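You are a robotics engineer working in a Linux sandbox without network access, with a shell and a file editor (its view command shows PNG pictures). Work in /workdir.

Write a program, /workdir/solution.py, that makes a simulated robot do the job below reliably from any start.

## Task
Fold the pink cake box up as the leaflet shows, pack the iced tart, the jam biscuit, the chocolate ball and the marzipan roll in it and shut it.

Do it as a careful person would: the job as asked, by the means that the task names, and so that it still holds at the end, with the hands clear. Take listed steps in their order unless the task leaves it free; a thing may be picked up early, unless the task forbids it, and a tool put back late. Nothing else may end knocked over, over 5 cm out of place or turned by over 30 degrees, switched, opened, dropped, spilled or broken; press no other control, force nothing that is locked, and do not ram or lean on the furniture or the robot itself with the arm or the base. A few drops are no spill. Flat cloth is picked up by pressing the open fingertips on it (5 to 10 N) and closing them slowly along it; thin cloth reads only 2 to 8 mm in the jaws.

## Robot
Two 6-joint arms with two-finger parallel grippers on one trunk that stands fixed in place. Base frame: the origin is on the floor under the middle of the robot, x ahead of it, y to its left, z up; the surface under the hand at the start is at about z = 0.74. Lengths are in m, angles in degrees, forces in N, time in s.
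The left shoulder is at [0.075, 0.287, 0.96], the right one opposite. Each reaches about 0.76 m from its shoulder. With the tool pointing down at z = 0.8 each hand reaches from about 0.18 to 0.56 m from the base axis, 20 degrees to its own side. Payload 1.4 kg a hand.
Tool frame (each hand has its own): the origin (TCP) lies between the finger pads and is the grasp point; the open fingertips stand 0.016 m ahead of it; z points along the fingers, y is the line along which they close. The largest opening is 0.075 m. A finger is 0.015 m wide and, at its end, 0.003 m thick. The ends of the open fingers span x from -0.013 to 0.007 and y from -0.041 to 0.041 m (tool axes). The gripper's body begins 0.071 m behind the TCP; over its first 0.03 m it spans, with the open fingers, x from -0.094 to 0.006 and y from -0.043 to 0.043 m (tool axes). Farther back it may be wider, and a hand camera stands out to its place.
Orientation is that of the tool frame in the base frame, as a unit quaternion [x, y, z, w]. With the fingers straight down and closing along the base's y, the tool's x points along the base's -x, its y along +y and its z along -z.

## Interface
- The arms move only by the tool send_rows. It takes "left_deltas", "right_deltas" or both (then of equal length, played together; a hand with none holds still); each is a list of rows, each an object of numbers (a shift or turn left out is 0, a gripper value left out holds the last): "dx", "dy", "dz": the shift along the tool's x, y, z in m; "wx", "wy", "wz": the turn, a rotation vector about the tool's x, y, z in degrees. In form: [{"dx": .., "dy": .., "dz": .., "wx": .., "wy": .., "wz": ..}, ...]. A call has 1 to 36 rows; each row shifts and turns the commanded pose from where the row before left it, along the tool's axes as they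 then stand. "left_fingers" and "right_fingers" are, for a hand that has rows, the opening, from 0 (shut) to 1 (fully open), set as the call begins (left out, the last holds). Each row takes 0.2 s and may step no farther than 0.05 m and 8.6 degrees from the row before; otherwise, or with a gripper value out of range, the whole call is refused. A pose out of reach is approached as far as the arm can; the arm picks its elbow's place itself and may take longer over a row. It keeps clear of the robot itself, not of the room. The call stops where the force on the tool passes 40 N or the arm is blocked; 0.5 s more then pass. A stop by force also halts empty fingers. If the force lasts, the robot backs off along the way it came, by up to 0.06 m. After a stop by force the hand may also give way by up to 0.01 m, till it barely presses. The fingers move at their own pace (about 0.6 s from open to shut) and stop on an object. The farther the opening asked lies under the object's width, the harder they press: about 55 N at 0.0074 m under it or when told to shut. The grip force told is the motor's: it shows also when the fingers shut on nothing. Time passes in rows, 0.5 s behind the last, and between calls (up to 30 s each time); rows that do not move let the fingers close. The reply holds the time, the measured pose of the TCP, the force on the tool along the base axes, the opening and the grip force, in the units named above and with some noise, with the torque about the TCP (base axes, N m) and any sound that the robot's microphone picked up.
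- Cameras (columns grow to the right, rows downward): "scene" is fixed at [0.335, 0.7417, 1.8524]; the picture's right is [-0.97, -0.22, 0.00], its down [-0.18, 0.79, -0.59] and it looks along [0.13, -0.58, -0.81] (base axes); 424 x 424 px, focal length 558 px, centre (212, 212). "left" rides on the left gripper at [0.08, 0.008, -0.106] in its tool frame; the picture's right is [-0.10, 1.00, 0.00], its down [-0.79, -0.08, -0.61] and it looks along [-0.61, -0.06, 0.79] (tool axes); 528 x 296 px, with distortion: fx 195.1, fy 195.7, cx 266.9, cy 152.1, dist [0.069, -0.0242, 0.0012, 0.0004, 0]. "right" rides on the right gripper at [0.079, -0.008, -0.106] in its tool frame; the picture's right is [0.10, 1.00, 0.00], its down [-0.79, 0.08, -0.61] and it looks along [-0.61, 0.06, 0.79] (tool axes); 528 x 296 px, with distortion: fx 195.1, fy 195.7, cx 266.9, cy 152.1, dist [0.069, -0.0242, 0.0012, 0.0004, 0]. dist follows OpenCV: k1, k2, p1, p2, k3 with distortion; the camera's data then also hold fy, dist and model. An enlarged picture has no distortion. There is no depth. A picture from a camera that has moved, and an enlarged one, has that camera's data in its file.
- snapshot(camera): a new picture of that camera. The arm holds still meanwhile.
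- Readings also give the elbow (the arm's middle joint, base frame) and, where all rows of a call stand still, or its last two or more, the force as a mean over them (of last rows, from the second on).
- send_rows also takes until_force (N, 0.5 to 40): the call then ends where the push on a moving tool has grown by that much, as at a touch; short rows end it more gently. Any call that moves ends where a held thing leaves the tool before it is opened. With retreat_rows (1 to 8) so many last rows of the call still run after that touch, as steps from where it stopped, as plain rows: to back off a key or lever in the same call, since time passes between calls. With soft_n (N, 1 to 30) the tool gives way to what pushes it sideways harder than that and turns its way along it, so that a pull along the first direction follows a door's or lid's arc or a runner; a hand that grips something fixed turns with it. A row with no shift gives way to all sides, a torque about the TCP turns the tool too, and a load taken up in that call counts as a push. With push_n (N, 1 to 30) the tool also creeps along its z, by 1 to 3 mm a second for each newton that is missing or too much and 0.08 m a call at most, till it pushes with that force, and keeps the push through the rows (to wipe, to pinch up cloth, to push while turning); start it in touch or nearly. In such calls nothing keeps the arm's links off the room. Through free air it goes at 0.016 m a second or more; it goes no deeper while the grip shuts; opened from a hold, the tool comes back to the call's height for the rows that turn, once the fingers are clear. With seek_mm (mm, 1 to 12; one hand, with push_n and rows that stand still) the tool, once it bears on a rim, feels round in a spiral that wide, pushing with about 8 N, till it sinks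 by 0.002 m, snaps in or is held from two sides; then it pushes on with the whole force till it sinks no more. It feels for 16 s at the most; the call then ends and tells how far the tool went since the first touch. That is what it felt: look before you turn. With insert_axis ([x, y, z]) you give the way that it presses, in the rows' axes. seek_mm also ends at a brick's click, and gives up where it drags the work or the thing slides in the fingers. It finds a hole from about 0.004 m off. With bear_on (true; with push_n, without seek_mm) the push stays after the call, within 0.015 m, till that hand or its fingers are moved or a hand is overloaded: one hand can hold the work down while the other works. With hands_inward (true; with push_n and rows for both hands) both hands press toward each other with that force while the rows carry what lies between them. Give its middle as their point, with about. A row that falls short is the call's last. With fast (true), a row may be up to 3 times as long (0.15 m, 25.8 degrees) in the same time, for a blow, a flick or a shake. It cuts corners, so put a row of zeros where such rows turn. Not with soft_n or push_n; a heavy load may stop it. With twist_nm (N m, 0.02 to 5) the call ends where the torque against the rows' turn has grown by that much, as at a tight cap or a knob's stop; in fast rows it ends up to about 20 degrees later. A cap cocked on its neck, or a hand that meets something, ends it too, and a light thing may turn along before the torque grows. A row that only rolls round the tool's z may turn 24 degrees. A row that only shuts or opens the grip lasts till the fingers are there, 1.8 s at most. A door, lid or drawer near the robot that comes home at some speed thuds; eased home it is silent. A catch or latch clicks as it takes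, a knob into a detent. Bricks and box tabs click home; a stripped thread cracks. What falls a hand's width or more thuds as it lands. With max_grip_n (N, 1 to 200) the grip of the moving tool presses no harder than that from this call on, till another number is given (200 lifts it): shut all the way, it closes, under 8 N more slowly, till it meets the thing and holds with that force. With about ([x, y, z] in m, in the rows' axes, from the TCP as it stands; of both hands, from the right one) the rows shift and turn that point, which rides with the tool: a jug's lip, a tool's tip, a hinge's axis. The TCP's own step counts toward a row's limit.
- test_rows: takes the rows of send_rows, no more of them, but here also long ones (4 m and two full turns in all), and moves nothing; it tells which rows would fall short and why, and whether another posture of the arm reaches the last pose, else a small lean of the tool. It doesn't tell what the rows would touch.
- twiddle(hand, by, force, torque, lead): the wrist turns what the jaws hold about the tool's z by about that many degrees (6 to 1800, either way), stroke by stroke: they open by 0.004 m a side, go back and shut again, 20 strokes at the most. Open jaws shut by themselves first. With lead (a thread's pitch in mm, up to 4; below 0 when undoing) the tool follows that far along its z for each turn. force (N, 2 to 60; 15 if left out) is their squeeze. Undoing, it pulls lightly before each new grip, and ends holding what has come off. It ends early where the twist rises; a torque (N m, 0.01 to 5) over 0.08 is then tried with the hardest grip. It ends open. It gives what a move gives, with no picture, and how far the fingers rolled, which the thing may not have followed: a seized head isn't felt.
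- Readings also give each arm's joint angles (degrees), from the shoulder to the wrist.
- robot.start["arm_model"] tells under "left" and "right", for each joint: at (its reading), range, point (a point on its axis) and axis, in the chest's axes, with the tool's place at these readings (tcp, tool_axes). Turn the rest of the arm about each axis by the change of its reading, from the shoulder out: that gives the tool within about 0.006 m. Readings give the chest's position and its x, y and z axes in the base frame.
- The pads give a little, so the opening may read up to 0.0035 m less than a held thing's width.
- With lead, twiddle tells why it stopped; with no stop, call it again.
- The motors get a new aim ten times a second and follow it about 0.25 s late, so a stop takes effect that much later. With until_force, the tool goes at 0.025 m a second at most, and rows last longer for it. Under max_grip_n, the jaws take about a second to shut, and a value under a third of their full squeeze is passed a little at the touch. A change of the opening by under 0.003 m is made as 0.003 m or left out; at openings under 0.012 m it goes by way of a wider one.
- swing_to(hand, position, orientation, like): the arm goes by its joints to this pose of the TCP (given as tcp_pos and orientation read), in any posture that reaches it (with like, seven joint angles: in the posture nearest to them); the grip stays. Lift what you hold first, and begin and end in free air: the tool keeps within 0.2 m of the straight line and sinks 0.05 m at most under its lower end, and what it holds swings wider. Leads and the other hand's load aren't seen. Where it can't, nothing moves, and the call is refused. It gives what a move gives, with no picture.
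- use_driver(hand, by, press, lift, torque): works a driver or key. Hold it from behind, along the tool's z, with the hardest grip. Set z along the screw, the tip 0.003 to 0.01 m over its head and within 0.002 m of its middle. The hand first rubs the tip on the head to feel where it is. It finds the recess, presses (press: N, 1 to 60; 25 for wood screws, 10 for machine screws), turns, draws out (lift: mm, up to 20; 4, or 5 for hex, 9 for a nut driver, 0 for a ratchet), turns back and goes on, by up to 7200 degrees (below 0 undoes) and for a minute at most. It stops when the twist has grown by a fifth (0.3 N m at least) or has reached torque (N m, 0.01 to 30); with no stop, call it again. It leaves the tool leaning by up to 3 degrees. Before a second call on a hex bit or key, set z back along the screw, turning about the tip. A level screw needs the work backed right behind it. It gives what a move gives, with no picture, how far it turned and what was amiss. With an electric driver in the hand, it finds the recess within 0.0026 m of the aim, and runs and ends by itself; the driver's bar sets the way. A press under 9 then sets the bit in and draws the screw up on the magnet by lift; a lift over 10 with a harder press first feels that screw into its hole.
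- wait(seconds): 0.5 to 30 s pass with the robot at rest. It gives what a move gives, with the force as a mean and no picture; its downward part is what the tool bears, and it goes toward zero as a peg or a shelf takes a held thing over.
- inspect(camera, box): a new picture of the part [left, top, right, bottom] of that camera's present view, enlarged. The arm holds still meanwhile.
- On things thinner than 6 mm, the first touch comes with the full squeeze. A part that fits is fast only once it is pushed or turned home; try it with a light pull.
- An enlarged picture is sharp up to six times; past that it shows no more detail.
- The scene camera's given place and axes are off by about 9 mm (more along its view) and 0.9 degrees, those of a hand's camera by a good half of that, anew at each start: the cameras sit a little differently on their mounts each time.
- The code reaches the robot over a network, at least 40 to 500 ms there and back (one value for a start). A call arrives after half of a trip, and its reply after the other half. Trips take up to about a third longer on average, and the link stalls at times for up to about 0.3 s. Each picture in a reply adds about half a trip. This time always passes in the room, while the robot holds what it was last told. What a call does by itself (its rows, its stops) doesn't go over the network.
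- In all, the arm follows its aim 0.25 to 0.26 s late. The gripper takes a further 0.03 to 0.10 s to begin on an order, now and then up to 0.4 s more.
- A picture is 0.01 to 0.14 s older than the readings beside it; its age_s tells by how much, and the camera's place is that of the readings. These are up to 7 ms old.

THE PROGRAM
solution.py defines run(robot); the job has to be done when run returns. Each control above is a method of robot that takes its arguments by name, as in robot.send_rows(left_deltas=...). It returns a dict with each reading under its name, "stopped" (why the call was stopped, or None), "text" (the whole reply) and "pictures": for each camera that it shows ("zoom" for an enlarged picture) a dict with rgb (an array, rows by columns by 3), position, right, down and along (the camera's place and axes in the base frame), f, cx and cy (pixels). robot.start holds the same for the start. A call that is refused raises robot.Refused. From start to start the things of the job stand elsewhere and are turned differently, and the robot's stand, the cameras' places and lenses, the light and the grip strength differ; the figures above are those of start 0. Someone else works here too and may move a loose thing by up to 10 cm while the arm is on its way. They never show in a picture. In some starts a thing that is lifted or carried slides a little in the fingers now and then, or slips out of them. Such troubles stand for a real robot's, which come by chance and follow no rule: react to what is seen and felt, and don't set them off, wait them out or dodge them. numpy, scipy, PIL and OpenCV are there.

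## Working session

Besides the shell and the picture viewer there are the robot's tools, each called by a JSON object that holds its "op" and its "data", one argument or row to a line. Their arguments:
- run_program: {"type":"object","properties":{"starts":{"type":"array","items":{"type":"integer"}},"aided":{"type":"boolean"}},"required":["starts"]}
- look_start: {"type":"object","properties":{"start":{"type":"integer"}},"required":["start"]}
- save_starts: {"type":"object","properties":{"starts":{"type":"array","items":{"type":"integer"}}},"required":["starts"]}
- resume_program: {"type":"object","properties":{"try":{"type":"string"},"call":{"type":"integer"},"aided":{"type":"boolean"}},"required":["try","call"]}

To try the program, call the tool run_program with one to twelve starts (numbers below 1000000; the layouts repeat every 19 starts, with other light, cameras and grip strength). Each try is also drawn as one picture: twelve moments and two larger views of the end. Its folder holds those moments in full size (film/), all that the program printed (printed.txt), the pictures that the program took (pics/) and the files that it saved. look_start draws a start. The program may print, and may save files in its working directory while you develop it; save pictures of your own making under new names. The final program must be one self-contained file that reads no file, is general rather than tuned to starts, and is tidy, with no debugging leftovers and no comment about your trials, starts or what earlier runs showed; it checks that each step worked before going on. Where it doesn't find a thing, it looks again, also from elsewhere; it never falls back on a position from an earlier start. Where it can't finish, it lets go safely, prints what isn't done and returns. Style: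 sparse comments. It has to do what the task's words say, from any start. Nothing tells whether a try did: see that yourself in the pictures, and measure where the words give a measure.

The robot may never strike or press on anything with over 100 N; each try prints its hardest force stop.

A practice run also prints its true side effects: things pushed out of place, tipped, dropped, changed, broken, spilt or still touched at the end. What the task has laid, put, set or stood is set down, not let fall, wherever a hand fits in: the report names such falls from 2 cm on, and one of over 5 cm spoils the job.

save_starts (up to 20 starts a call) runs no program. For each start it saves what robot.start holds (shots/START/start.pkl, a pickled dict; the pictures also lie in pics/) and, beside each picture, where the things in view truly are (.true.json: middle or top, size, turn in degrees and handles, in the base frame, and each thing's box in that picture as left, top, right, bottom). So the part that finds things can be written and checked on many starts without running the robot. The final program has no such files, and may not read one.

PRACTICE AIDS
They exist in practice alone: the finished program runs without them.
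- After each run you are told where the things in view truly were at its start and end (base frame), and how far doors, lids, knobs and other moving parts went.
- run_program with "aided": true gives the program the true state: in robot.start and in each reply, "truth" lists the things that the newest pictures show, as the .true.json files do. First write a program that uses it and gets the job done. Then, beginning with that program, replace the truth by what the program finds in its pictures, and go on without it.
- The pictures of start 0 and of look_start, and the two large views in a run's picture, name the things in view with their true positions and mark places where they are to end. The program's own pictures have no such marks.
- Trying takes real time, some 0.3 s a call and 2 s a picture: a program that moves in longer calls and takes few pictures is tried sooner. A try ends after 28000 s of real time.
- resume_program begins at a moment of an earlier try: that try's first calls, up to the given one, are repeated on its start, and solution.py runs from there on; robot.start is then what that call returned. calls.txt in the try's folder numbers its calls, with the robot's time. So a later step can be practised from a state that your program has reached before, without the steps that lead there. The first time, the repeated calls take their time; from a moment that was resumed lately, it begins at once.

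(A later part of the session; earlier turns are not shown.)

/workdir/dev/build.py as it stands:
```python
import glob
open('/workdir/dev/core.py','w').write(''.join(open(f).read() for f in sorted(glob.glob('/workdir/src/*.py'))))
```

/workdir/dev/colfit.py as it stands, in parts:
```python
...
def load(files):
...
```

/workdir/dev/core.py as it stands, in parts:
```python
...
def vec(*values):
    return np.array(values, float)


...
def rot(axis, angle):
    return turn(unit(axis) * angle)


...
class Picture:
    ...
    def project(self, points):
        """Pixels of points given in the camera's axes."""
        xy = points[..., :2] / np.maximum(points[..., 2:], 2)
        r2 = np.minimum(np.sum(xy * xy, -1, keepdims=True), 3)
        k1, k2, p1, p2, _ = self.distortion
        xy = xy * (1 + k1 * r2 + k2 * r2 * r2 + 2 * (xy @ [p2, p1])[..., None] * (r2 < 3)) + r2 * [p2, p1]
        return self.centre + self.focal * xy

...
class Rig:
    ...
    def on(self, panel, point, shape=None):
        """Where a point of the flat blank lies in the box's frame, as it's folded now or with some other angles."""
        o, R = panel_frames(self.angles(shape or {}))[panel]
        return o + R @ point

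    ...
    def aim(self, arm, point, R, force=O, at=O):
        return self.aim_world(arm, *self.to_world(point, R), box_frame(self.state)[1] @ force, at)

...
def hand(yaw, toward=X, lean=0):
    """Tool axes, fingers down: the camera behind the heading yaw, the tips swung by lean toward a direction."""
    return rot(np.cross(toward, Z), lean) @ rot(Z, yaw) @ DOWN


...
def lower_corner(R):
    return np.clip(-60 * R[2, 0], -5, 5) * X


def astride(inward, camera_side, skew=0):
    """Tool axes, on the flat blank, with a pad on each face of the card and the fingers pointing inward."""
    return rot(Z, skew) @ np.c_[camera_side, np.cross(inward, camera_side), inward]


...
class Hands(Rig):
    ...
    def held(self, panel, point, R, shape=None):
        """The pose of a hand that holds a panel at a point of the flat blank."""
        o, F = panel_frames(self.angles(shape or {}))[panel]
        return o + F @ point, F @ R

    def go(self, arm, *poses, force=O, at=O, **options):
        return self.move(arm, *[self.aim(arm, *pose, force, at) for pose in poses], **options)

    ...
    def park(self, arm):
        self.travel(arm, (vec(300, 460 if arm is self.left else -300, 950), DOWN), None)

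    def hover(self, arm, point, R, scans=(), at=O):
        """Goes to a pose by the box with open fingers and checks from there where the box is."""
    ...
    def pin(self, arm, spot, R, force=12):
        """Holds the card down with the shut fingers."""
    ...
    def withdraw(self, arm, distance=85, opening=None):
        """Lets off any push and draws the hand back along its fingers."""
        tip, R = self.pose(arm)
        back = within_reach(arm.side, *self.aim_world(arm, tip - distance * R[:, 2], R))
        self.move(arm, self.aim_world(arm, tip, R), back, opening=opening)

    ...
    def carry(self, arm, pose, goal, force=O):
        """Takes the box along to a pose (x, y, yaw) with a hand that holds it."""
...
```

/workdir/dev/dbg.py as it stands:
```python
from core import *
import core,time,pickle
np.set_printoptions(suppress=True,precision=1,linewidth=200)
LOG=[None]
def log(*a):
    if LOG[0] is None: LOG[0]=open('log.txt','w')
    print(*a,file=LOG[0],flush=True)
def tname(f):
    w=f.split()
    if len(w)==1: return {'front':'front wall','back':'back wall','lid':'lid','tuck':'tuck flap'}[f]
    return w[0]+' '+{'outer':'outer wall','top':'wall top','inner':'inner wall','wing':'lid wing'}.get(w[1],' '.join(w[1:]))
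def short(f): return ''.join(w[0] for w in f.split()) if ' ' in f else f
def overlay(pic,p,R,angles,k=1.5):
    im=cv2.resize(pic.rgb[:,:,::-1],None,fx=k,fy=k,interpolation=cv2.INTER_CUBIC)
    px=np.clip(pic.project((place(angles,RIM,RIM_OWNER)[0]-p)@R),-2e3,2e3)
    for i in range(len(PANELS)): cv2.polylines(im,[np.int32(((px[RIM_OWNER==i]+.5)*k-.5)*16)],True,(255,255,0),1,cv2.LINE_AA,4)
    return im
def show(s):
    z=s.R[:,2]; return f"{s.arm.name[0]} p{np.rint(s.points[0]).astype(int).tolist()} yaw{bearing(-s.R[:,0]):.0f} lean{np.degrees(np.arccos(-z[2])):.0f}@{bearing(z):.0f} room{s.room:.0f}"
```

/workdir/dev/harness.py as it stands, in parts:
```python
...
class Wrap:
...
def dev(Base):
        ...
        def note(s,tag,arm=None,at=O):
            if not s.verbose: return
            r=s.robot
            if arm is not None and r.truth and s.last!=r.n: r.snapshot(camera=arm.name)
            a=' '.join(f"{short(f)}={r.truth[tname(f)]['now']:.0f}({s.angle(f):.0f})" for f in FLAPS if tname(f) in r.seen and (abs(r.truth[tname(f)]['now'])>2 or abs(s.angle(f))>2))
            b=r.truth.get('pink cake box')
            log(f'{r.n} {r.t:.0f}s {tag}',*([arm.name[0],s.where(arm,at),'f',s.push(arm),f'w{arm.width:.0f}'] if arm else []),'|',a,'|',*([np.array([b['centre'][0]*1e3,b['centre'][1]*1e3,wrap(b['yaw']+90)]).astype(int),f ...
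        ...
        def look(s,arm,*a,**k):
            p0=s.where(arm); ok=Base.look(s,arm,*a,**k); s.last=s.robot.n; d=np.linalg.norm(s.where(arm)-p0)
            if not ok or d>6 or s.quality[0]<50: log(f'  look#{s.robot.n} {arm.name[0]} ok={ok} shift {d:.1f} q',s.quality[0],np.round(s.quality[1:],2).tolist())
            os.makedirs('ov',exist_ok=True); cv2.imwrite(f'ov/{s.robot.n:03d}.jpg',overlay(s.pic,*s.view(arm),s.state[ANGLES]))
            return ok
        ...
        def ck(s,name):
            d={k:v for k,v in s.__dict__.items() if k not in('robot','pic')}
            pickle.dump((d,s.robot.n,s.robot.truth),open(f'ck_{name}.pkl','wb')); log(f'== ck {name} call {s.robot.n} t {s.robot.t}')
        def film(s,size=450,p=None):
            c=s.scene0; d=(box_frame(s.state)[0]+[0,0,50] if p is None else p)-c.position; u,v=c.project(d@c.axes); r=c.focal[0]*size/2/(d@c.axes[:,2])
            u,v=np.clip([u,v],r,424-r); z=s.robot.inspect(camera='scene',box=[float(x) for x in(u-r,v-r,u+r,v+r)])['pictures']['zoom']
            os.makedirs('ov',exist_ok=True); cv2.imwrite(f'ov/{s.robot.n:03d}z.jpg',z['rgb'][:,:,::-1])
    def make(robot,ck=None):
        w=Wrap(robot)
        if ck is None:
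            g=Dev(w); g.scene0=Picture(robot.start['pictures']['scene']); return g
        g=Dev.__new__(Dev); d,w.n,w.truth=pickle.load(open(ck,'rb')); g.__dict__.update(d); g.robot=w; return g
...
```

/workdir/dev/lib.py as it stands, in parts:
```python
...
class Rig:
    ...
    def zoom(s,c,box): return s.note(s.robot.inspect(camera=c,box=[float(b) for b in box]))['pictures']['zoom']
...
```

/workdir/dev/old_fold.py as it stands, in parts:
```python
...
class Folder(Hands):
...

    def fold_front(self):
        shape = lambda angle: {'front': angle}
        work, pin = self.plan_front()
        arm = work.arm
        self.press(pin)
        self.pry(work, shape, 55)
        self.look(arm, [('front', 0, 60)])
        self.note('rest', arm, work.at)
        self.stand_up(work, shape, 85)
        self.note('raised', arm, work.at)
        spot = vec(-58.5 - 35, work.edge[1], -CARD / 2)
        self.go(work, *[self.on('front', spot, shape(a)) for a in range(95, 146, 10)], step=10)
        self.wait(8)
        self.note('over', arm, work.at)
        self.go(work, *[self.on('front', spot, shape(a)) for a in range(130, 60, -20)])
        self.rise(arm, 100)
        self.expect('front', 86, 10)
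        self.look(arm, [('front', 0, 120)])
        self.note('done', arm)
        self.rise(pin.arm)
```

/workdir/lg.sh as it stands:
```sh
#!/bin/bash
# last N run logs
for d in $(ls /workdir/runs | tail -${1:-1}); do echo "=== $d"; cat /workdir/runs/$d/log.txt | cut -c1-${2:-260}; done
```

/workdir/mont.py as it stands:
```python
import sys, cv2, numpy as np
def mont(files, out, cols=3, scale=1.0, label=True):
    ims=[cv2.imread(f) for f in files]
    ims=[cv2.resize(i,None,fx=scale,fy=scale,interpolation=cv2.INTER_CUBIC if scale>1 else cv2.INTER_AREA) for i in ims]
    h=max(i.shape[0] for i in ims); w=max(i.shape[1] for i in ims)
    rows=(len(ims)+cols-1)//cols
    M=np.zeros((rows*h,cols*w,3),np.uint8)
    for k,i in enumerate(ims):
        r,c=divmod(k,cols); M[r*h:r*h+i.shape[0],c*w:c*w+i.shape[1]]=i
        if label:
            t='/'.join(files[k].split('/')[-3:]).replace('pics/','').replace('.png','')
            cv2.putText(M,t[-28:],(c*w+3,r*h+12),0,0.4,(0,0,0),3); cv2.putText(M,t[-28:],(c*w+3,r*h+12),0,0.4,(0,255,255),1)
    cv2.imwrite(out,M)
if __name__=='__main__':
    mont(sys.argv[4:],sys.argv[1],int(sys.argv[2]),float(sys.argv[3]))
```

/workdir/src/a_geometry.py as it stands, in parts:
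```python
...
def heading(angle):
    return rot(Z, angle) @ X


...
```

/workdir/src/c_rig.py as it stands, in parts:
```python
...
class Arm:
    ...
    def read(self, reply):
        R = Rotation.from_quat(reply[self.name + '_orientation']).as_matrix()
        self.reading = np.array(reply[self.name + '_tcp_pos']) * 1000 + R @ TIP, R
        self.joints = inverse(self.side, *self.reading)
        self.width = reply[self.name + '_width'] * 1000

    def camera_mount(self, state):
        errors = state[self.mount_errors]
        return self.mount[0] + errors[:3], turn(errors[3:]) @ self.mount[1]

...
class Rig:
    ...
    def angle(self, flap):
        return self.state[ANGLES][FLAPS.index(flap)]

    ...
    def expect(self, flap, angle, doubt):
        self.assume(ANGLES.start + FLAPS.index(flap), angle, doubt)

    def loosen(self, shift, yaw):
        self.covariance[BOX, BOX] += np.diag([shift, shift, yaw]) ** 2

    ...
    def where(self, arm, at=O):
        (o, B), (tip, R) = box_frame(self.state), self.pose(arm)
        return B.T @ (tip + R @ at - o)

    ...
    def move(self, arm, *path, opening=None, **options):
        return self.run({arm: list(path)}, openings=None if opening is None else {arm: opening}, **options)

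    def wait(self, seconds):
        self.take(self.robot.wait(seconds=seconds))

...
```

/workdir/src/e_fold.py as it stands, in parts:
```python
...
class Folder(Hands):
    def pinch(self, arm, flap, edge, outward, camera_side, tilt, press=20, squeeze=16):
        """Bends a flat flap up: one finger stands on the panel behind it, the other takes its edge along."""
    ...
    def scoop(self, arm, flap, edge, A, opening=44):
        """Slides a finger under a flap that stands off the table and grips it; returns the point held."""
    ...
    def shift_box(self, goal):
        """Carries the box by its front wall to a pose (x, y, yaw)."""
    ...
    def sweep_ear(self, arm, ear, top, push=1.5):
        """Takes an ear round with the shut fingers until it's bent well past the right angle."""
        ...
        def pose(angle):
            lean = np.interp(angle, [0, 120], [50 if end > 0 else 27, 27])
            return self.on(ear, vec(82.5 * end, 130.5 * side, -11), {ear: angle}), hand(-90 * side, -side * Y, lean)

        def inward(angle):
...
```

View /workdir/start0/pics/000_scene.png

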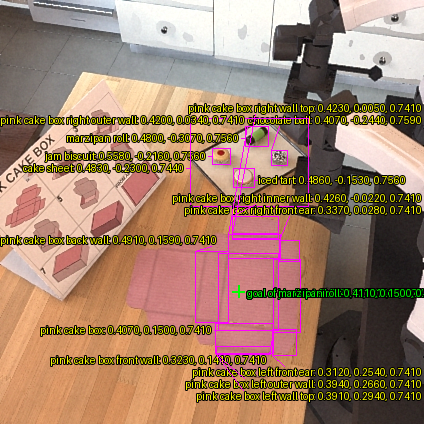

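```bash
cd /workdir; python3 - <<'E'
import re
s=open('src/e_fold.py').read()
s=s.replace("""            lean = np.interp(angle, [0, 120], [50 if end > 0 else 27, 27])
            return self.on(ear, vec(82.5 * end, 130.5 * side, -11), {ear: angle}), hand(-90 * side, -side * Y, lean)
""","""            lean, toward = (np.interp(angle, [0, 120], [50, 32]), 70) if end > 0 else (27, 90)
            return self.on(ear, vec(82.5 * end, 130.5 * side, -11), {ear: angle}), hand(-68 * side, heading(-toward * side), lean)
""")
s+='''
    def fold_front(self):
        arm, edge, A = self.left, vec(-110.5, 30, 0), astride(X, Y)
        for k in range(3):
            self.pinch(arm, 'front', edge, -X, Y, 32)
            if self.angle('front') > 15:
                break
        point = self.scoop(arm, 'front', edge, A)
        at = lambda angle: self.held('front', point, A, {'front': angle})
        self.go(arm, *map(at, (60, 70, 80, 90)), force=-8 * Z, step=10)
        self.expect('front', 90, 3)
        self.carry(arm, (self.where(arm) + 3 * Z, at(90)[1]), vec(400, 170, 76))
        self.go(arm, *map(at, range(90, 146, 5)), force=-10 * Z, step=10)
        self.wait(8)
        self.go(arm, *map(at, range(140, 89, -10)), force=-4 * Z)
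        self.move(arm, opening=75)
        self.withdraw(arm)
        self.expect('front', 86, 8)
        self.look(arm, [('front', 40, 120)])
        self.note('front done', arm)
'''
open('src/e_fold.py','w').write(s)
E
python3 dev/build.py; cat runs/028_start0/solution.py | head -12
cat > solution.py <<'E'
import sys; sys.path.insert(0,'/workdir/dev')
from harness import *
@guard
def run(robot):
    g=dev(Folder)(robot,'/workdir/runs/028_start0/ck_pin.pkl'); L,R=g.left,g.right
    A=astride(-Y,-X,-20)
    P=g.scoop(L,'left wing',vec(166,125.5,0),A)
    H=lambda b,l:g.held('left wing',P,A,{'back':b,'lid':l,'left wing':65})
    lid=lambda b:np.interp(b,[0,25,50,90,120,144],[0,-30,-55,-70,-76,-80])
    g.move(L,*[g.aim(L,*H(b,lid(b)),rot(Y,-b)@Z*5) for b in np.linspace(0,72,8)],step=8); g.note('half',L)
    g.move(L,*[g.aim(L,*H(b,lid(b)),rot(Y,-b)@Z*6) for b in np.linspace(81,144,8)],step=8); g.note('over',L)
    g.wait(12); g.note('held',L)
    g.go(L,*[H(90+54*s,-42-38*s) for s in(0.75,0.5,0.25,0)],step=10); g.note('back',L)
    tip,Rr=H(90,-42)
    g.move(L,opening=50); g.go(L,(tip-40*Rr[:,2],Rr)); g.move(L,opening=75)
    g.expect('back',87,8); g.expect('lid',-45,12); g.expect('left wing',28,10); g.loosen(5,3)
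    for e in('left back ear','right back ear'): g.expect(e,-5,8)
    g.look(L); g.note('done',L)
    g.withdraw(R); g.park(R); g.shift_box(vec(355,230,2)); g.note('moved',L); g.ck('posed'); g.park(L)
    g.pin(R,vec(10,-50,0),hand(-30,heading(30),30)); g.note('pin',R); g.ck('pin')
    g.sweep_ear(L,'left front ear',150); g.sweep_ear(L,'left back ear',150); g.film(); g.ck('ears')
E
```

```text
import sys; sys.path.insert(0,'/workdir/dev')
from harness import *
@guard
def run(robot):
    g=dev(Folder)(robot,'/workdir/runs/026_start0/ck_front.pkl'); L,R=g.left,g.right
    for k in range(3):
        g.pinch(L,'left wing',vec(180,125.5,0),Y,-X,30)
        if g.angle('left wing')>12: break
    g.pin(R,vec(-10,-40,0),hand(0,X,30),20); g.note('pin',R)
    g.ck('pin')
    A=astride(-Y,-X,-20)
    P=g.scoop(L,'left wing',vec(182,125.5,0),A)
```

{"op": "resume_program", "data": {
  "try": "028_start0",
  "call": 106,
  "aided": true
}}

```text
start 0: the program ran to its end; ended at 282 s after 65 calls; force stops 0; side effects: cakebox is still touched; picture: runs/032_start0/film.png
truly, at the start (base frame, m): pink cake box middle [0.407, 0.15, 0.741], turned -84.0 degrees; iced tart middle [0.486, -0.153, 0.756], turned -41.0 degrees; pink cake box inside top [0.411, 0.15, 0.742], turned -84.0 degrees; jam biscuit middle [0.558, -0.216, 0.756], turned -41.0 degrees; chocolate ball middle [0.407, -0.244, 0.759], turned -41.0 degrees; marzipan roll middle [0.48, -0.307, 0.756], turned -35.0 degrees; cake sheet middle [0.483, -0.23, 0.744], turned -41.0 degrees; pink cake box front wall middle [0.323, 0.141, 0.741], turned to 0.0 degrees (shut 90.0, open 0.0); pink cake box right front ear middle [0.337, 0.028, 0.741], turned to -0.0 degrees (shut 90.0, open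 0.0); pink cake box left front ear middle [0.312, 0.254, 0.741], turned to -0.0 degrees (shut 90.0, open 0.0); pink cake box right inner wall middle [0.426, -0.022, 0.741], turned to 0.0 degrees (shut 90.0, open 0.0); pink cake box right outer wall middle [0.42, 0.034, 0.741], turned to -0.0 degrees (shut 90.0, open 0.0); pink cake box right wall top middle [0.423, 0.005, 0.741], turned to 0.0 degrees (shut 90.0, open 0.0); pink cake box left outer wall middle [0.394, 0.266, 0.741], turned to -0.0 degrees (shut 90.0, open 0.0); pink cake box left wall top middle [0.391, 0.294, 0.741], turned to 0.0 degrees (shut 90.0, open 0.0); pink cake box back wall middle [0.491, 0.159, 0.741], turned to -0.0 degrees (shut 90.0, open 0.0)
truly, at the end (base frame, m): pink cake box middle [0.36, 0.229, 0.741], turned -88.0 degrees; iced tart middle [0.486, -0.153, 0.756], turned -41.0 degrees; pink cake box inside top [0.364, 0.229, 0.742], turned -88.0 degrees; jam biscuit middle [0.558, -0.216, 0.756], turned -41.0 degrees; chocolate ball middle [0.407, -0.244, 0.759], turned -41.0 degrees; marzipan roll middle [0.48, -0.307, 0.756], turned -35.0 degrees; pink cake box right outer wall middle [0.363, 0.112, 0.741], turned to 0.6 degrees (shut 90.0, open 0.0); pink cake box left back ear middle [0.401, 0.321, 0.773], turned to 85.8 degrees (shut 90.0, open 0.0); pink cake box back wall middle [0.428, 0.231, 0.765], turned to 69.0 degrees (shut 90.0, open 0.0); pink cake box right back ear middle [0.434, 0.117, 0.762], turned to -9.5 degrees (shut 90.0, open 0.0); pink cake box right wall top middle [0.364, 0.084, 0.742], turned to -0.0 degrees (shut 90.0, open 0.0); pink cake box right front ear middle [0.301, 0.113, 0.765], turned to -1.0 degrees (shut 90.0, open 0.0); pink cake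 box front wall middle [0.298, 0.227, 0.766], turned to 81.7 degrees (shut 90.0, open 0.0); pink cake box left front ear middle [0.321, 0.318, 0.769], turned to 86.9 degrees (shut 90.0, open 0.0); pink cake box left outer wall middle [0.357, 0.346, 0.741], turned to 0.0 degrees (shut 90.0, open 0.0); pink cake box left lid wing middle [0.483, 0.331, 0.826], turned to 35.4 degrees (shut 90.0, open 0.0)
truly, parts that move: pink cake box front wall turns from 90 (shut) to 0 (open) degrees: 0 at the start, 0 to 88.9 on the way, 81.7 at the end; pink cake box right front ear turns from 90 (shut) to 0 (open) degrees: -0 at the start, -1.1 to -0 on the way, -1 at the end; pink cake box left front ear turns from 90 (shut) to 0 (open) degrees: -0 at the start, -1.1 to 147.5 on the way, 86.9 at the end; pink cake box right inner wall turns from 90 (shut) to 0 (open) degrees: 0 at the start, -0.1 to 0 on the way, -0.1 at the end; pink cake box right outer wall turns from 90 (shut) to 0 (open) degrees: -0 at the start, -0 to 0.9 on the way, 0.6 at the end; pink cake box right wall top turns from 90 (shut) to 0 (open) degrees: 0 at the start, -0.1 to 0 on the way, -0 at the end; pink cake box left outer wall turns from 90 (shut) to 0 (open) degrees: -0 at the start, -0 to 0.1 on the way, 0 at the end; pink cake box left wall top turns from 90 (shut) to 0 (open) degrees: 0 at the start, 0 to 0.7 on the way, 0.7 at the end
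```

```bash
cd /workdir; ./lg.sh 1
```

```text
=== 032_start0
111 168s under l [168.2 105.    1.4] f [-2.4 -3.8 -3. ] w44 | front=85(84) lw=27(25) | [409 172  79]  [404 175  80]
113 169s gripped 22 1.00 l [162.1  91.9  17. ] f [0.7 3.8 3. ] w1 | front=85(84) back=5(0) lid=-5(0) lw=52(54) | [409 172  79]  [404 175  80]
115 173s half l [124.   93.   68.3] f [-3.5  3.9  9.4] w1 | front=85(84) back=61(0) lid=-53(0) lw=66(54) | [407 169  81]  [404 175  80]
117 178s over l [17.  90.5 80.2] f [-4.2  1.8 -2.9] w1 | front=85(84) back=146(0) lid=-83(0) lbe=-17(0) lw=64(54) rbe=-17(-0) | [407 169  81]  [404 175  80]
119 191s held l [16.7 90.4 79.8] f [-4.2  1.9 -2.9] w1 | front=85(84) back=147(0) lid=-83(0) lbe=-22(0) lw=64(54) rbe=-22(-0) | [407 169  81]  [404 175  80]
121 194s back l [78.8 91.  99.4] f [-2.6  3.3  4.8] w1 | front=85(84) back=88(0) lid=-40(0) lbe=-10(0) lw=64(54) rbe=-10(-0) | [407 169  81]  [404 175  80]
  look#125 l ok=True shift 7.2 q 147 [0.0, 0.01]
125 198s done l [ 67.1 109.3 126.3] f [-2.2  4.5  8.2] w75 | front=85(84) back=79(79) lid=-40(-41) lbe=-10(-8) lw=36(36) rbe=-10(-9) | [407 169  81]  [405 172  82]
136 221s moved l [-62.7  -3.3  99.7] f [-0.8 -0.8  2.4] w75 | front=86(84) back=76(78) lid=-42(-40) rbe=-10(-9) | [360 229   2]  [360 235   3]
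== ck posed call 136 t 221.1
144 236s pin r [ 15.4 -56.9  -2.3] f [  0.5   0.7 -12.1] w0 | front=86(84) back=75(77) lid=-42(-40) rbe=-10(-10) | [360 229   2]  [359 232   3]
== ck pin call 144 t 236.4
149 243s behind l [-78.1 132.6  22.2] f [ 0.1 -0.8  0.7] w0 | front=86(85) back=75(77) rbe=-10(-10) | [360 229   2]  [356 233   3]
151 247s swept l [-42.4  58.9  23. ] f [-0.1 -0.7  2.7] w0 | front=82(85) back=75(77) lfe=147(-0) rbe=-10(-10) | [360 229   2]  [356 233   3]
153 254s held l [-42.5  58.9  23.1] f [-0.1 -0.7  2.6] w0 | front=82(85) back=75(77) lfe=148(-0) rbe=-10(-10) | [360 229   2]  [356 233   3]
157 259s rest l [-24.3 108.7  82.1] f [-0.3 -0.3  4. ] w75 | front=82(85) back=75(77) lfe=87(55) rbe=-10(-10) | [360 229   2]  [356 232   3]
162 265s behind l [ 85.3 131.2  18. ] f [ 0.3 -1.3 -0.2] w0 | back=75(76) lbe=-10(-9) lw=35(35) rbe=-10(-10) | [360 229   2]  [357 232   3]
164 269s swept l [41.3 59.2 30.7] f [-0.3 -0.7  2.1] w0 | front=82(85) back=69(76) lfe=87(54) lbe=146(-9) lw=35(35) rbe=-10(-10) | [360 229   2]  [357 232   3]
166 276s held l [41.2 59.2 30.6] f [-0.4 -0.7  2.2] w0 | front=82(85) back=69(76) lfe=87(54) lbe=146(-9) rbe=-10(-10) | [360 229   2]  [357 232   3]
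170 281s rest l [ 24.8 107.   88.5] f [-1.   0.1  3.5] w75 | front=82(84) back=69(76) lfe=87(70) lbe=86(78) lw=35(35) rbe=-10(-10) | [360 229   2]  [357 232   3]
== ck ears call 171 t 280.9
```

```bash
cd /workdir; ls runs/032_start0/ov; python3 mont.py tmp/m.jpg 2 0.7 runs/032_start0/ov/171z.jpg runs/032_start0/ov/170.jpg runs/032_start0/ov/157.jpg runs/032_start0/ov/159.jpg
```

```text
108.jpg
125.jpg
129.jpg
136.jpg
139.jpg
146.jpg
157.jpg
159.jpg
170.jpg
171z.jpg
```

View /workdir/tmp/m.jpg

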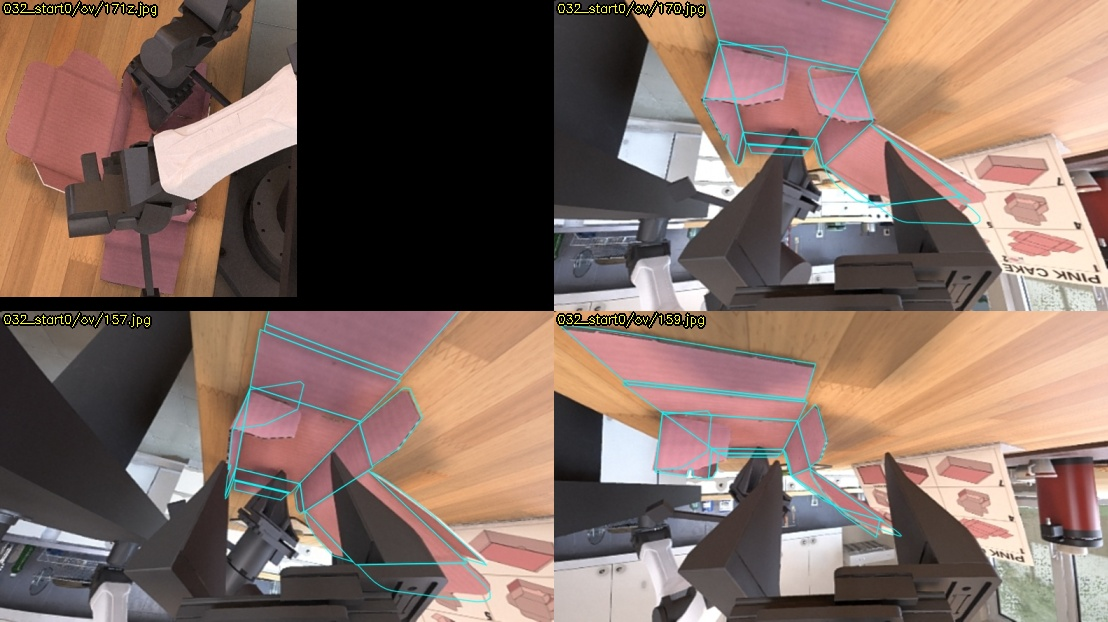

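```bash
cd /workdir; cat > solution.py <<'E'
import sys; sys.path.insert(0,'/workdir/dev')
from harness import *
@guard
def run(robot):
    g=dev(Folder)(robot,'/workdir/runs/032_start0/ck_ears.pkl'); L,R=g.left,g.right
    g.expect('left front ear',86,2); g.expect('left back ear',86,2)
    s=1; arm=L
    Rl=rot(X,-15*s)@hand(0,X,5); at=pad(Rl,s*Y)+lower_corner(Rl)*0
    P=lambda v,z,u=-12:vec(u,s*v,z)
    g.hover(arm,P(200,70),Rl,at=at)
    g.go(arm,(P(206,14),Rl),at=at,step=15); g.look(arm); g.note('near',arm,at)
    g.move(arm,g.aim(arm,P(205,1),Rl,-3*Z,at),g.aim(arm,P(197,1),Rl,-3*Z-3*s*Y,at),step=5); g.note('edge',arm,at)
    g.move(arm,g.aim(arm,P(196,14),Rl,-2.5*s*Y+1*Z,at),step=4); g.note('lift',arm,at)
    R2=hand(0,X,20)
    g.move(arm,*[g.aim(arm,P(v,z),r,-1.5*s*Y,at) for v,z,r in((180,28,Rl),(150,50,Rl))],step=8); g.note('mid',arm,at)
    g.move(arm,*[g.aim(arm,P(v,z),r,-1.5*s*Y,at) for v,z,r in((120,66,R2),(85,72,R2),(62,66,R2))],step=8); g.note('over',arm,at); g.film(300)
    g.wait(3)
    g.go(arm,(P(100,80),R2),(P(150,115),R2),(P(200,130),R2),at=at); g.note('rest',arm,at); g.film(300)
    g.ck('lifted')
E
```

```text
(no output)
```

{"op": "resume_program", "data": {
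  "try": "032_start0",
  "call": 171,
  "aided": true
}}

```text
start 0: the program ran to its end; ended at 305 s after 17 calls; force stops 0; side effects: cakebox is still touched; picture: runs/033_start0/film.png
truly, at the start (base frame, m): pink cake box middle [0.407, 0.15, 0.741], turned -84.0 degrees; iced tart middle [0.486, -0.153, 0.756], turned -41.0 degrees; pink cake box inside top [0.411, 0.15, 0.742], turned -84.0 degrees; jam biscuit middle [0.558, -0.216, 0.756], turned -41.0 degrees; chocolate ball middle [0.407, -0.244, 0.759], turned -41.0 degrees; marzipan roll middle [0.48, -0.307, 0.756], turned -35.0 degrees; cake sheet middle [0.483, -0.23, 0.744], turned -41.0 degrees; pink cake box front wall middle [0.323, 0.141, 0.741], turned to 0.0 degrees (shut 90.0, open 0.0); pink cake box right front ear middle [0.337, 0.028, 0.741], turned to -0.0 degrees (shut 90.0, open 0.0); pink cake box left front ear middle [0.312, 0.254, 0.741], turned to -0.0 degrees (shut 90.0, open 0.0); pink cake box right inner wall middle [0.426, -0.022, 0.741], turned to 0.0 degrees (shut 90.0, open 0.0); pink cake box right outer wall middle [0.42, 0.034, 0.741], turned to -0.0 degrees (shut 90.0, open 0.0); pink cake box right wall top middle [0.423, 0.005, 0.741], turned to 0.0 degrees (shut 90.0, open 0.0); pink cake box left outer wall middle [0.394, 0.266, 0.741], turned to -0.0 degrees (shut 90.0, open 0.0); pink cake box left wall top middle [0.391, 0.294, 0.741], turned to 0.0 degrees (shut 90.0, open 0.0); pink cake box back wall middle [0.491, 0.159, 0.741], turned to -0.0 degrees (shut 90.0, open 0.0)
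truly, at the end (base frame, m): pink cake box middle [0.36, 0.229, 0.741], turned -88.0 degrees; iced tart middle [0.486, -0.153, 0.756], turned -41.0 degrees; pink cake box inside top [0.364, 0.229, 0.742], turned -88.0 degrees; jam biscuit middle [0.558, -0.216, 0.756], turned -41.0 degrees; chocolate ball middle [0.407, -0.244, 0.759], turned -41.0 degrees; marzipan roll middle [0.48, -0.307, 0.756], turned -35.0 degrees; pink cake box right outer wall middle [0.363, 0.112, 0.741], turned to 0.6 degrees (shut 90.0, open 0.0); pink cake box back wall middle [0.428, 0.231, 0.765], turned to 69.0 degrees (shut 90.0, open 0.0); pink cake box right back ear middle [0.435, 0.118, 0.762], turned to -9.5 degrees (shut 90.0, open 0.0); pink cake box right wall top middle [0.364, 0.084, 0.742], turned to -0.0 degrees (shut 90.0, open 0.0); pink cake box right front ear middle [0.301, 0.113, 0.765], turned to -1.0 degrees (shut 90.0, open 0.0); pink cake box front wall middle [0.298, 0.227, 0.766], turned to 81.7 degrees (shut 90.0, open 0.0); pink cake box right inner wall middle [0.365, 0.056, 0.742], turned to -0.1 degrees (shut 90.0, open 0.0); pink cake box right lid wing middle [0.493, 0.131, 0.816], turned to 0.3 degrees (shut 90.0, open 0.0); pink cake box left front ear middle [0.321, 0.318, 0.769], turned to 86.8 degrees (shut 90.0, open 0.0); pink cake box lid middle [0.488, 0.233, 0.815], turned to -42.5 degrees (shut 90.0, open 0.0)
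truly, parts that move: pink cake box front wall turns from 90 (shut) to 0 (open) degrees: 0 at the start, 0 to 88.9 on the way, 81.7 at the end; pink cake box right front ear turns from 90 (shut) to 0 (open) degrees: -0 at the start, -1.1 to -0 on the way, -1 at the end; pink cake box left front ear turns from 90 (shut) to 0 (open) degrees: -0 at the start, -1.1 to 147.5 on the way, 86.8 at the end; pink cake box right inner wall turns from 90 (shut) to 0 (open) degrees: 0 at the start, -0.1 to 0 on the way, -0.1 at the end; pink cake box right outer wall turns from 90 (shut) to 0 (open) degrees: -0 at the start, -0 to 0.9 on the way, 0.6 at the end; pink cake box right wall top turns from 90 (shut) to 0 (open) degrees: 0 at the start, -0.1 to 0 on the way, -0 at the end; pink cake box left outer wall turns from 90 (shut) to 0 (open) degrees: -0 at the start, -0 to 0.8 on the way, 0.8 at the end; pink cake box left wall top turns from 90 (shut) to 0 (open) degrees: 0 at the start, 0 to 0.7 on the way, 0.6 at the end
```

```bash
cd /workdir; ./lg.sh 1
```

```text
=== 033_start0
175 287s near l [-11.1 208.7  15.2] f [-0.1 -0.8  0.5] w75 | front=82(84) back=69(76) lfe=87(86) rbe=-10(-11) | [360 229   2]  [357 232   3]
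177 290s edge l [-13.5 198.7  -1.4] f [-0.  -3.8 -0.6] w75 | front=82(84) back=69(76) lfe=87(86) rbe=-10(-11) | [360 229   2]  [357 232   3]
179 292s lift l [-21.5 186.9  11.3] f [ 0.5 -0.9  3. ] w75 | back=69(76) lfe=87(86) lbe=86(86) rbe=-10(-11) | [360 229   2]  [357 232   3]
181 294s mid l [-13.8 144.5  45.8] f [-0.1 -0.2  3. ] w75 | back=69(76) lfe=87(86) lbe=86(86) rbe=-10(-11) | [360 229   2]  [357 232   3]
183 298s over l [-10.7  56.5  61.8] f [-1.7 -0.5  4.8] w75 | front=82(84) back=69(76) lfe=87(86) lbe=86(86) rbe=-10(-11) | [360 229   2]  [357 232   3]
187 304s rest l [-14.4 200.9 129.6] f [-0.3 -1.3  1.4] w75 | front=82(84) back=69(76) lid=-42(-40) lfe=87(86) rbe=-10(-11) | [360 229   2]  [357 232   3]
== ck lifted call 188 t 304.4
```

```bash
cd /workdir; python3 - <<'E'
s=open('dev/harness.py').read()
s=s.replace("    def make(robot","""        def zoom(s,arm,at=O,r=45):
            p,A=arm.camera_mount(s.state); u,v=s.pic0.project((at-p)@A)
            u,v=np.clip(u,r,528-r),np.clip(v,r,296-r); z=s.robot.inspect(camera=arm.name,box=[float(x) for x in(u-r,v-r,u+r,v+r)])['pictures']['zoom']
            os.makedirs('ov',exist_ok=True); cv2.imwrite(f'ov/{s.robot.n:03d}h.jpg',z['rgb'][:,:,::-1])
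        pic0=Picture(pickle.load(open('/workdir/shots/0/start.pkl','rb'))['pictures']['left'])
    def make(robot""")
open('dev/harness.py','w').write(s)
E
cat > solution.py <<'E'
import sys; sys.path.insert(0,'/workdir/dev')
from harness import *
@guard
def run(robot):
    g=dev(Folder)(robot,'/workdir/runs/032_start0/ck_ears.pkl'); L,R=g.left,g.right
    g.expect('left front ear',86,2); g.expect('left back ear',86,2)
    s=1; arm=L
    for lean,push in((8,6),(20,6),(0,8)):
        Rl=rot(X,-lean*s)@hand(0); at=pad(Rl,s*Y)
        P=lambda v,z,u=14:vec(u,s*v,z)
        g.hover(arm,P(200,70),Rl,at=at)
        g.go(arm,(P(203,14),Rl),at=at,step=15); g.look(arm)
        g.move(arm,g.aim(arm,P(203,0),Rl,-10*Z,at),step=5); g.note('down',arm,at); g.zoom(arm,at)
        g.move(arm,g.aim(arm,P(197,0),Rl,-10*Z-push*s*Y,at),g.aim(arm,P(197,0),Rl,-4*Z-push*s*Y,at),step=3); g.note('edge',arm,at); g.zoom(arm,at)
        g.move(arm,g.aim(arm,P(197,5),Rl,-push*s*Y+1*Z,at),step=2); g.note('lift',arm,at); g.zoom(arm,at)
        g.move(arm,g.aim(arm,P(190,20),Rl,-2.5*s*Y+1*Z,at),step=4); g.note('lift',arm,at)
        g.go(arm,(P(215,20),Rl),at=at)
E
```

```text
(no output)
```

{"op": "resume_program", "data": {
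  "try": "032_start0",
  "call": 171,
  "aided": true
}}

```text
start 0: the program ran to its end; ended at 337 s after 48 calls; force stops 0; side effects: cakebox is still touched; picture: runs/034_start0/film.png
truly, at the start (base frame, m): pink cake box middle [0.407, 0.15, 0.741], turned -84.0 degrees; iced tart middle [0.486, -0.153, 0.756], turned -41.0 degrees; pink cake box inside top [0.411, 0.15, 0.742], turned -84.0 degrees; jam biscuit middle [0.558, -0.216, 0.756], turned -41.0 degrees; chocolate ball middle [0.407, -0.244, 0.759], turned -41.0 degrees; marzipan roll middle [0.48, -0.307, 0.756], turned -35.0 degrees; cake sheet middle [0.483, -0.23, 0.744], turned -41.0 degrees; pink cake box front wall middle [0.323, 0.141, 0.741], turned to 0.0 degrees (shut 90.0, open 0.0); pink cake box right front ear middle [0.337, 0.028, 0.741], turned to -0.0 degrees (shut 90.0, open 0.0); pink cake box left front ear middle [0.312, 0.254, 0.741], turned to -0.0 degrees (shut 90.0, open 0.0); pink cake box right inner wall middle [0.426, -0.022, 0.741], turned to 0.0 degrees (shut 90.0, open 0.0); pink cake box right outer wall middle [0.42, 0.034, 0.741], turned to -0.0 degrees (shut 90.0, open 0.0); pink cake box right wall top middle [0.423, 0.005, 0.741], turned to 0.0 degrees (shut 90.0, open 0.0); pink cake box left outer wall middle [0.394, 0.266, 0.741], turned to -0.0 degrees (shut 90.0, open 0.0); pink cake box left wall top middle [0.391, 0.294, 0.741], turned to 0.0 degrees (shut 90.0, open 0.0); pink cake box back wall middle [0.491, 0.159, 0.741], turned to -0.0 degrees (shut 90.0, open 0.0)
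truly, at the end (base frame, m): pink cake box middle [0.36, 0.229, 0.741], turned -88.0 degrees; iced tart middle [0.486, -0.153, 0.756], turned -41.0 degrees; pink cake box inside top [0.364, 0.229, 0.742], turned -88.0 degrees; jam biscuit middle [0.558, -0.216, 0.756], turned -41.0 degrees; chocolate ball middle [0.407, -0.244, 0.759], turned -41.0 degrees; marzipan roll middle [0.48, -0.307, 0.756], turned -35.0 degrees; pink cake box left inner wall middle [0.355, 0.402, 0.741], turned to 0.4 degrees (shut 90.0, open 0.0); pink cake box left wall top middle [0.356, 0.374, 0.741], turned to 0.3 degrees (shut 90.0, open 0.0); pink cake box right outer wall middle [0.364, 0.112, 0.741], turned to 0.5 degrees (shut 90.0, open 0.0); pink cake box left outer wall middle [0.357, 0.345, 0.741], turned to 0.1 degrees (shut 90.0, open 0.0); pink cake box right back ear middle [0.436, 0.117, 0.762], turned to -7.8 degrees (shut 90.0, open 0.0); pink cake box back wall middle [0.43, 0.231, 0.765], turned to 65.2 degrees (shut 90.0, open 0.0); pink cake box right wall top middle [0.365, 0.083, 0.741], turned to -0.0 degrees (shut 90.0, open 0.0); pink cake box right front ear middle [0.301, 0.113, 0.765], turned to -1.0 degrees (shut 90.0, open 0.0); pink cake box front wall middle [0.298, 0.227, 0.766], turned to 81.7 degrees (shut 90.0, open 0.0); pink cake box left back ear middle [0.403, 0.32, 0.774], turned to 85.7 degrees (shut 90.0, open 0.0)
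truly, parts that move: pink cake box front wall turns from 90 (shut) to 0 (open) degrees: 0 at the start, 0 to 81.7 on the way, 81.7 at the end; pink cake box right front ear turns from 90 (shut) to 0 (open) degrees: -0 at the start, -1 to -0 on the way, -1 at the end; pink cake box left front ear turns from 90 (shut) to 0 (open) degrees: -0 at the start, -0 to 86.9 on the way, 86.8 at the end; pink cake box right inner wall turns from 90 (shut) to 0 (open) degrees: 0 at the start, 0 to 0 on the way, 0 at the end; pink cake box right outer wall turns from 90 (shut) to 0 (open) degrees: -0 at the start, -0 to 0.6 on the way, 0.5 at the end; pink cake box right wall top turns from 90 (shut) to 0 (open) degrees: 0 at the start, 0 to 0 on the way, -0 at the end; pink cake box left outer wall turns from 90 (shut) to 0 (open) degrees: -0 at the start, -0 to 6.8 on the way, 0.1 at the end; pink cake box left wall top turns from 90 (shut) to 0 (open) degrees: 0 at the start, 0 to 5.9 on the way, 0.3 at the end
```

```bash
cd /workdir; ./lg.sh 1 | sed 's/front=.*rbe=[-0-9()]*//'; python3 mont.py tmp/m.jpg 3 0.8 runs/034_start0/ov/*h.jpg
```

```text
=== 034_start0
177 290s down l [ 11.6 204.   -3.6] f [ 0.1 -1.7 -7.2] w75 | back=69(76) lfe=87(86) lbe=86(86) rbe=-10(-11) | [360 229   2]  [357 231   3]
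180 294s edge l [ 11.2 196.2  -3. ] f [-0.1 -6.7 -1.5] w75 | back=69(76) lfe=87(86) lbe=86(86) rbe=-10(-11) | [360 229   2]  [357 231   3]
183 297s lift l [ 11.1 193.4   0.6] f [-0.2 -5.3  4. ] w75 | back=68(76) lfe=87(86) lbe=86(86) rbe=-9(-11) | [360 229   2]  [357 231   3]
186 299s lift l [ 11.9 192.4  17.9] f [ 0.1 -3.   2.6] w75 | back=68(76) lo=7(0) lt=5(0) li=4(0) lfe=87(86) lbe=86(86) rbe=-9(-11) | [360 229   2]  [357 231   3]
193 307s down l [ 15.4 206.9  -3.3] f [-0.1 -1.7 -7.1] w75 |  | [360 229   2]  [357 231   3]
196 312s edge l [ 14.7 194.1  -1.8] f [-0.5 -6.2 -1.6] w75 |  | [360 229   2]  [357 231   3]
199 314s lift l [ 15.2 194.    3.5] f [-0.7 -5.4  2.8] w75 |  | [360 229   2]  [357 231   3]
202 316s lift l [  9.1 180.3  18.5] f [ 0.2 -0.7  2.7] w75 | back=68(76) lfe=87(86) lbe=86(86) rbe=-9(-11) | [360 229   2]  [357 231   3]
209 325s down l [ 12.3 199.4  -3.9] f [-0.3 -0.7 -7.2] w75 | back=67(76) lfe=87(86) lbe=86(86) rbe=-9(-11) | [360 229   2]  [357 231   3]
212 330s edge l [ 11.3 192.2  -2.7] f [-0.2 -7.4 -2.5] w75 | back=66(76) lfe=87(86) lbe=86(86) rbe=-8(-11) | [360 229   2]  [357 231   3]
215 332s lift l [ 11.6 192.2   2. ] f [-0.1 -7.3  2.7] w75 | back=65(76) lt=3(0) li=2(0) lfe=87(86) lbe=86(86) rbe=-8(-11) | [360 229   2]  [357 231   3]
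218 335s lift l [ 12.  191.4  17.9] f [-0.1 -3.2  3.3] w75 | back=65(76) lo=6(0) lt=6(0) li=6(0) lfe=87(86) lbe=86(86) rbe=-8(-11) | [360 229   2]  [357 231   3]
```

View /workdir/tmp/m.jpg

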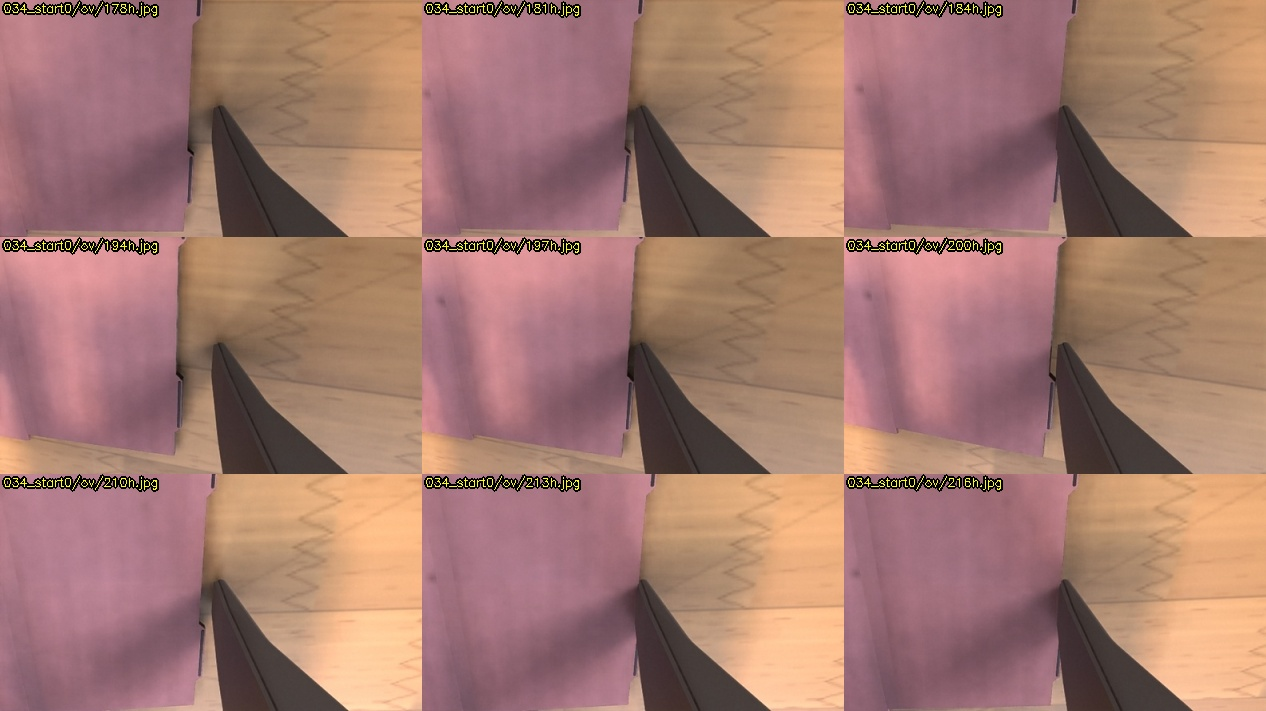

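```bash
cd /workdir; cat > solution.py <<'E'
import sys; sys.path.insert(0,'/workdir/dev')
from harness import *
@guard
def run(robot):
    g=dev(Folder)(robot,'/workdir/runs/032_start0/ck_ears.pkl'); L,R=g.left,g.right
    g.expect('left front ear',86,2); g.expect('left back ear',86,2)
    s=1; arm=L
    Rl=rot(X,-2*s)@hand(0); at=pad(Rl,s*Y); push=8
    P=lambda v,z,u=10:vec(u,s*v,z)
    g.hover(arm,P(200,70),Rl,at=at)
    g.go(arm,(P(203,14),Rl),at=at,step=15); g.look(arm)
    g.move(arm,g.aim(arm,P(202,0),Rl,-8*Z,at),g.aim(arm,P(197,0),Rl,-8*Z-push*s*Y,at),g.aim(arm,P(197,0),Rl,-3*Z-push*s*Y,at),step=4)
    g.move(arm,g.aim(arm,P(197,5),Rl,-push*s*Y+1*Z,at),step=2)
    g.move(arm,g.aim(arm,P(192,20),Rl,-3*s*Y+1*Z,at),step=4); g.note('lift',arm,at)
    R2=hand(0,X,20)
    g.move(arm,*[g.aim(arm,P(v,z,u),r,-2*s*Y,at) for v,z,u,r in((175,32,5,Rl),(150,50,0,Rl))],step=6); g.note('mid',arm,at)
    g.move(arm,*[g.aim(arm,P(v,z,-12),r,-1.5*s*Y,at) for v,z,r in((120,66,R2),(85,72,R2))],step=8); g.note('up',arm,at)
    g.move(arm,*[g.aim(arm,P(v,z,-12),r,-1.5*s*Y,at) for v,z,r in((62,66,R2),)],step=8); g.note('over',arm,at)
    g.wait(3)
    g.go(arm,(P(100,80),R2),(P(150,115),R2),(P(220,130),R2),at=at); g.note('rest',arm,at); g.film(300)
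    g.ck('lifted')
    at=pad(R2,-s*Y,50)
    g.go(arm,(P(190,100,-12),R2),(P(180,72,-12),R2),at=at,opening=50); g.note('behind',arm,at)
    g.go(arm,(P(100,72,-12),R2),(P(60,72,-12),R2),at=at,step=10); g.note('in',arm,at)
    for w,c,z in((48,76,56),(42,77,42),(32,80,28),(16,85,22),(0,88,22)):
        g.go(arm,(P(c,z,-12),R2),opening=w,step=5,max_grip_n=30,pause=1); g.note(f'fork{w}',arm); g.zoom(arm,r=110)
    g.move(arm,opening=40,max_grip_n=200); g.withdraw(arm,80); g.note('end',arm); g.film(300); g.ck('rolled')
E
```

```text
(no output)
```

{"op": "resume_program", "data": {
  "try": "032_start0",
  "call": 171,
  "aided": true
}}

```text
start 0: the program ran to its end; ended at 330 s after 41 calls; force stops 0; side effects: cakebox is still touched; picture: runs/035_start0/film.png
truly, at the start (base frame, m): pink cake box middle [0.407, 0.15, 0.741], turned -84.0 degrees; iced tart middle [0.486, -0.153, 0.756], turned -41.0 degrees; pink cake box inside top [0.411, 0.15, 0.742], turned -84.0 degrees; jam biscuit middle [0.558, -0.216, 0.756], turned -41.0 degrees; chocolate ball middle [0.407, -0.244, 0.759], turned -41.0 degrees; marzipan roll middle [0.48, -0.307, 0.756], turned -35.0 degrees; cake sheet middle [0.483, -0.23, 0.744], turned -41.0 degrees; pink cake box front wall middle [0.323, 0.141, 0.741], turned to 0.0 degrees (shut 90.0, open 0.0); pink cake box right front ear middle [0.337, 0.028, 0.741], turned to -0.0 degrees (shut 90.0, open 0.0); pink cake box left front ear middle [0.312, 0.254, 0.741], turned to -0.0 degrees (shut 90.0, open 0.0); pink cake box right inner wall middle [0.426, -0.022, 0.741], turned to 0.0 degrees (shut 90.0, open 0.0); pink cake box right outer wall middle [0.42, 0.034, 0.741], turned to -0.0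 degrees (shut 90.0, open 0.0); pink cake box right wall top middle [0.423, 0.005, 0.741], turned to 0.0 degrees (shut 90.0, open 0.0); pink cake box left outer wall middle [0.394, 0.266, 0.741], turned to -0.0 degrees (shut 90.0, open 0.0); pink cake box left wall top middle [0.391, 0.294, 0.741], turned to 0.0 degrees (shut 90.0, open 0.0); pink cake box back wall middle [0.491, 0.159, 0.741], turned to -0.0 degrees (shut 90.0, open 0.0)
truly, at the end (base frame, m): pink cake box middle [0.36, 0.229, 0.741], turned -88.0 degrees; iced tart middle [0.486, -0.153, 0.756], turned -41.0 degrees; pink cake box inside top [0.364, 0.229, 0.742], turned -88.0 degrees; jam biscuit middle [0.558, -0.216, 0.756], turned -41.0 degrees; chocolate ball middle [0.407, -0.244, 0.759], turned -41.0 degrees; marzipan roll middle [0.48, -0.307, 0.756], turned -35.0 degrees; pink cake box right outer wall middle [0.364, 0.112, 0.741], turned to 0.6 degrees (shut 90.0, open 0.0); pink cake box left front ear middle [0.321, 0.318, 0.769], turned to 86.9 degrees (shut 90.0, open 0.0); pink cake box right back ear middle [0.435, 0.118, 0.762], turned to -8.8 degrees (shut 90.0, open 0.0); pink cake box back wall middle [0.429, 0.231, 0.765], turned to 67.6 degrees (shut 90.0, open 0.0); pink cake box right wall top middle [0.365, 0.084, 0.742], turned to -0.0 degrees (shut 90.0, open 0.0); pink cake box right front ear middle [0.301, 0.113, 0.765], turned to -1.0 degrees (shut 90.0, open 0.0); pink cake box front wall middle [0.298, 0.227, 0.766], turned to 81.8 degrees (shut 90.0, open 0.0); pink cake box left back ear middle [0.402, 0.321, 0.773], turned to 85.7 degrees (shut 90.0, open 0.0); pink cake box right inner wall middle [0.365, 0.056, 0.742], turned to -0.1 degrees (shut 90.0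, open 0.0); pink cake box left outer wall middle [0.357, 0.346, 0.741], turned to 0.0 degrees (shut 90.0, open 0.0)
truly, parts that move: pink cake box front wall turns from 90 (shut) to 0 (open) degrees: 0 at the start, 0 to 81.8 on the way, 81.8 at the end; pink cake box right front ear turns from 90 (shut) to 0 (open) degrees: -0 at the start, -1 to -0 on the way, -1 at the end; pink cake box left front ear turns from 90 (shut) to 0 (open) degrees: -0 at the start, -0 to 90.2 on the way, 86.9 at the end; pink cake box right inner wall turns from 90 (shut) to 0 (open) degrees: 0 at the start, -0.1 to 0 on the way, -0.1 at the end; pink cake box right outer wall turns from 90 (shut) to 0 (open) degrees: -0 at the start, -0 to 0.6 on the way, 0.6 at the end; pink cake box right wall top turns from 90 (shut) to 0 (open) degrees: 0 at the start, 0 to 0 on the way, -0 at the end; pink cake box left outer wall turns from 90 (shut) to 0 (open) degrees: -0 at the start, -0 to 6 on the way, 0 at the end; pink cake box left wall top turns from 90 (shut) to 0 (open) degrees: 0 at the start, 0 to 57.9 on the way, 37.4 at the end
```

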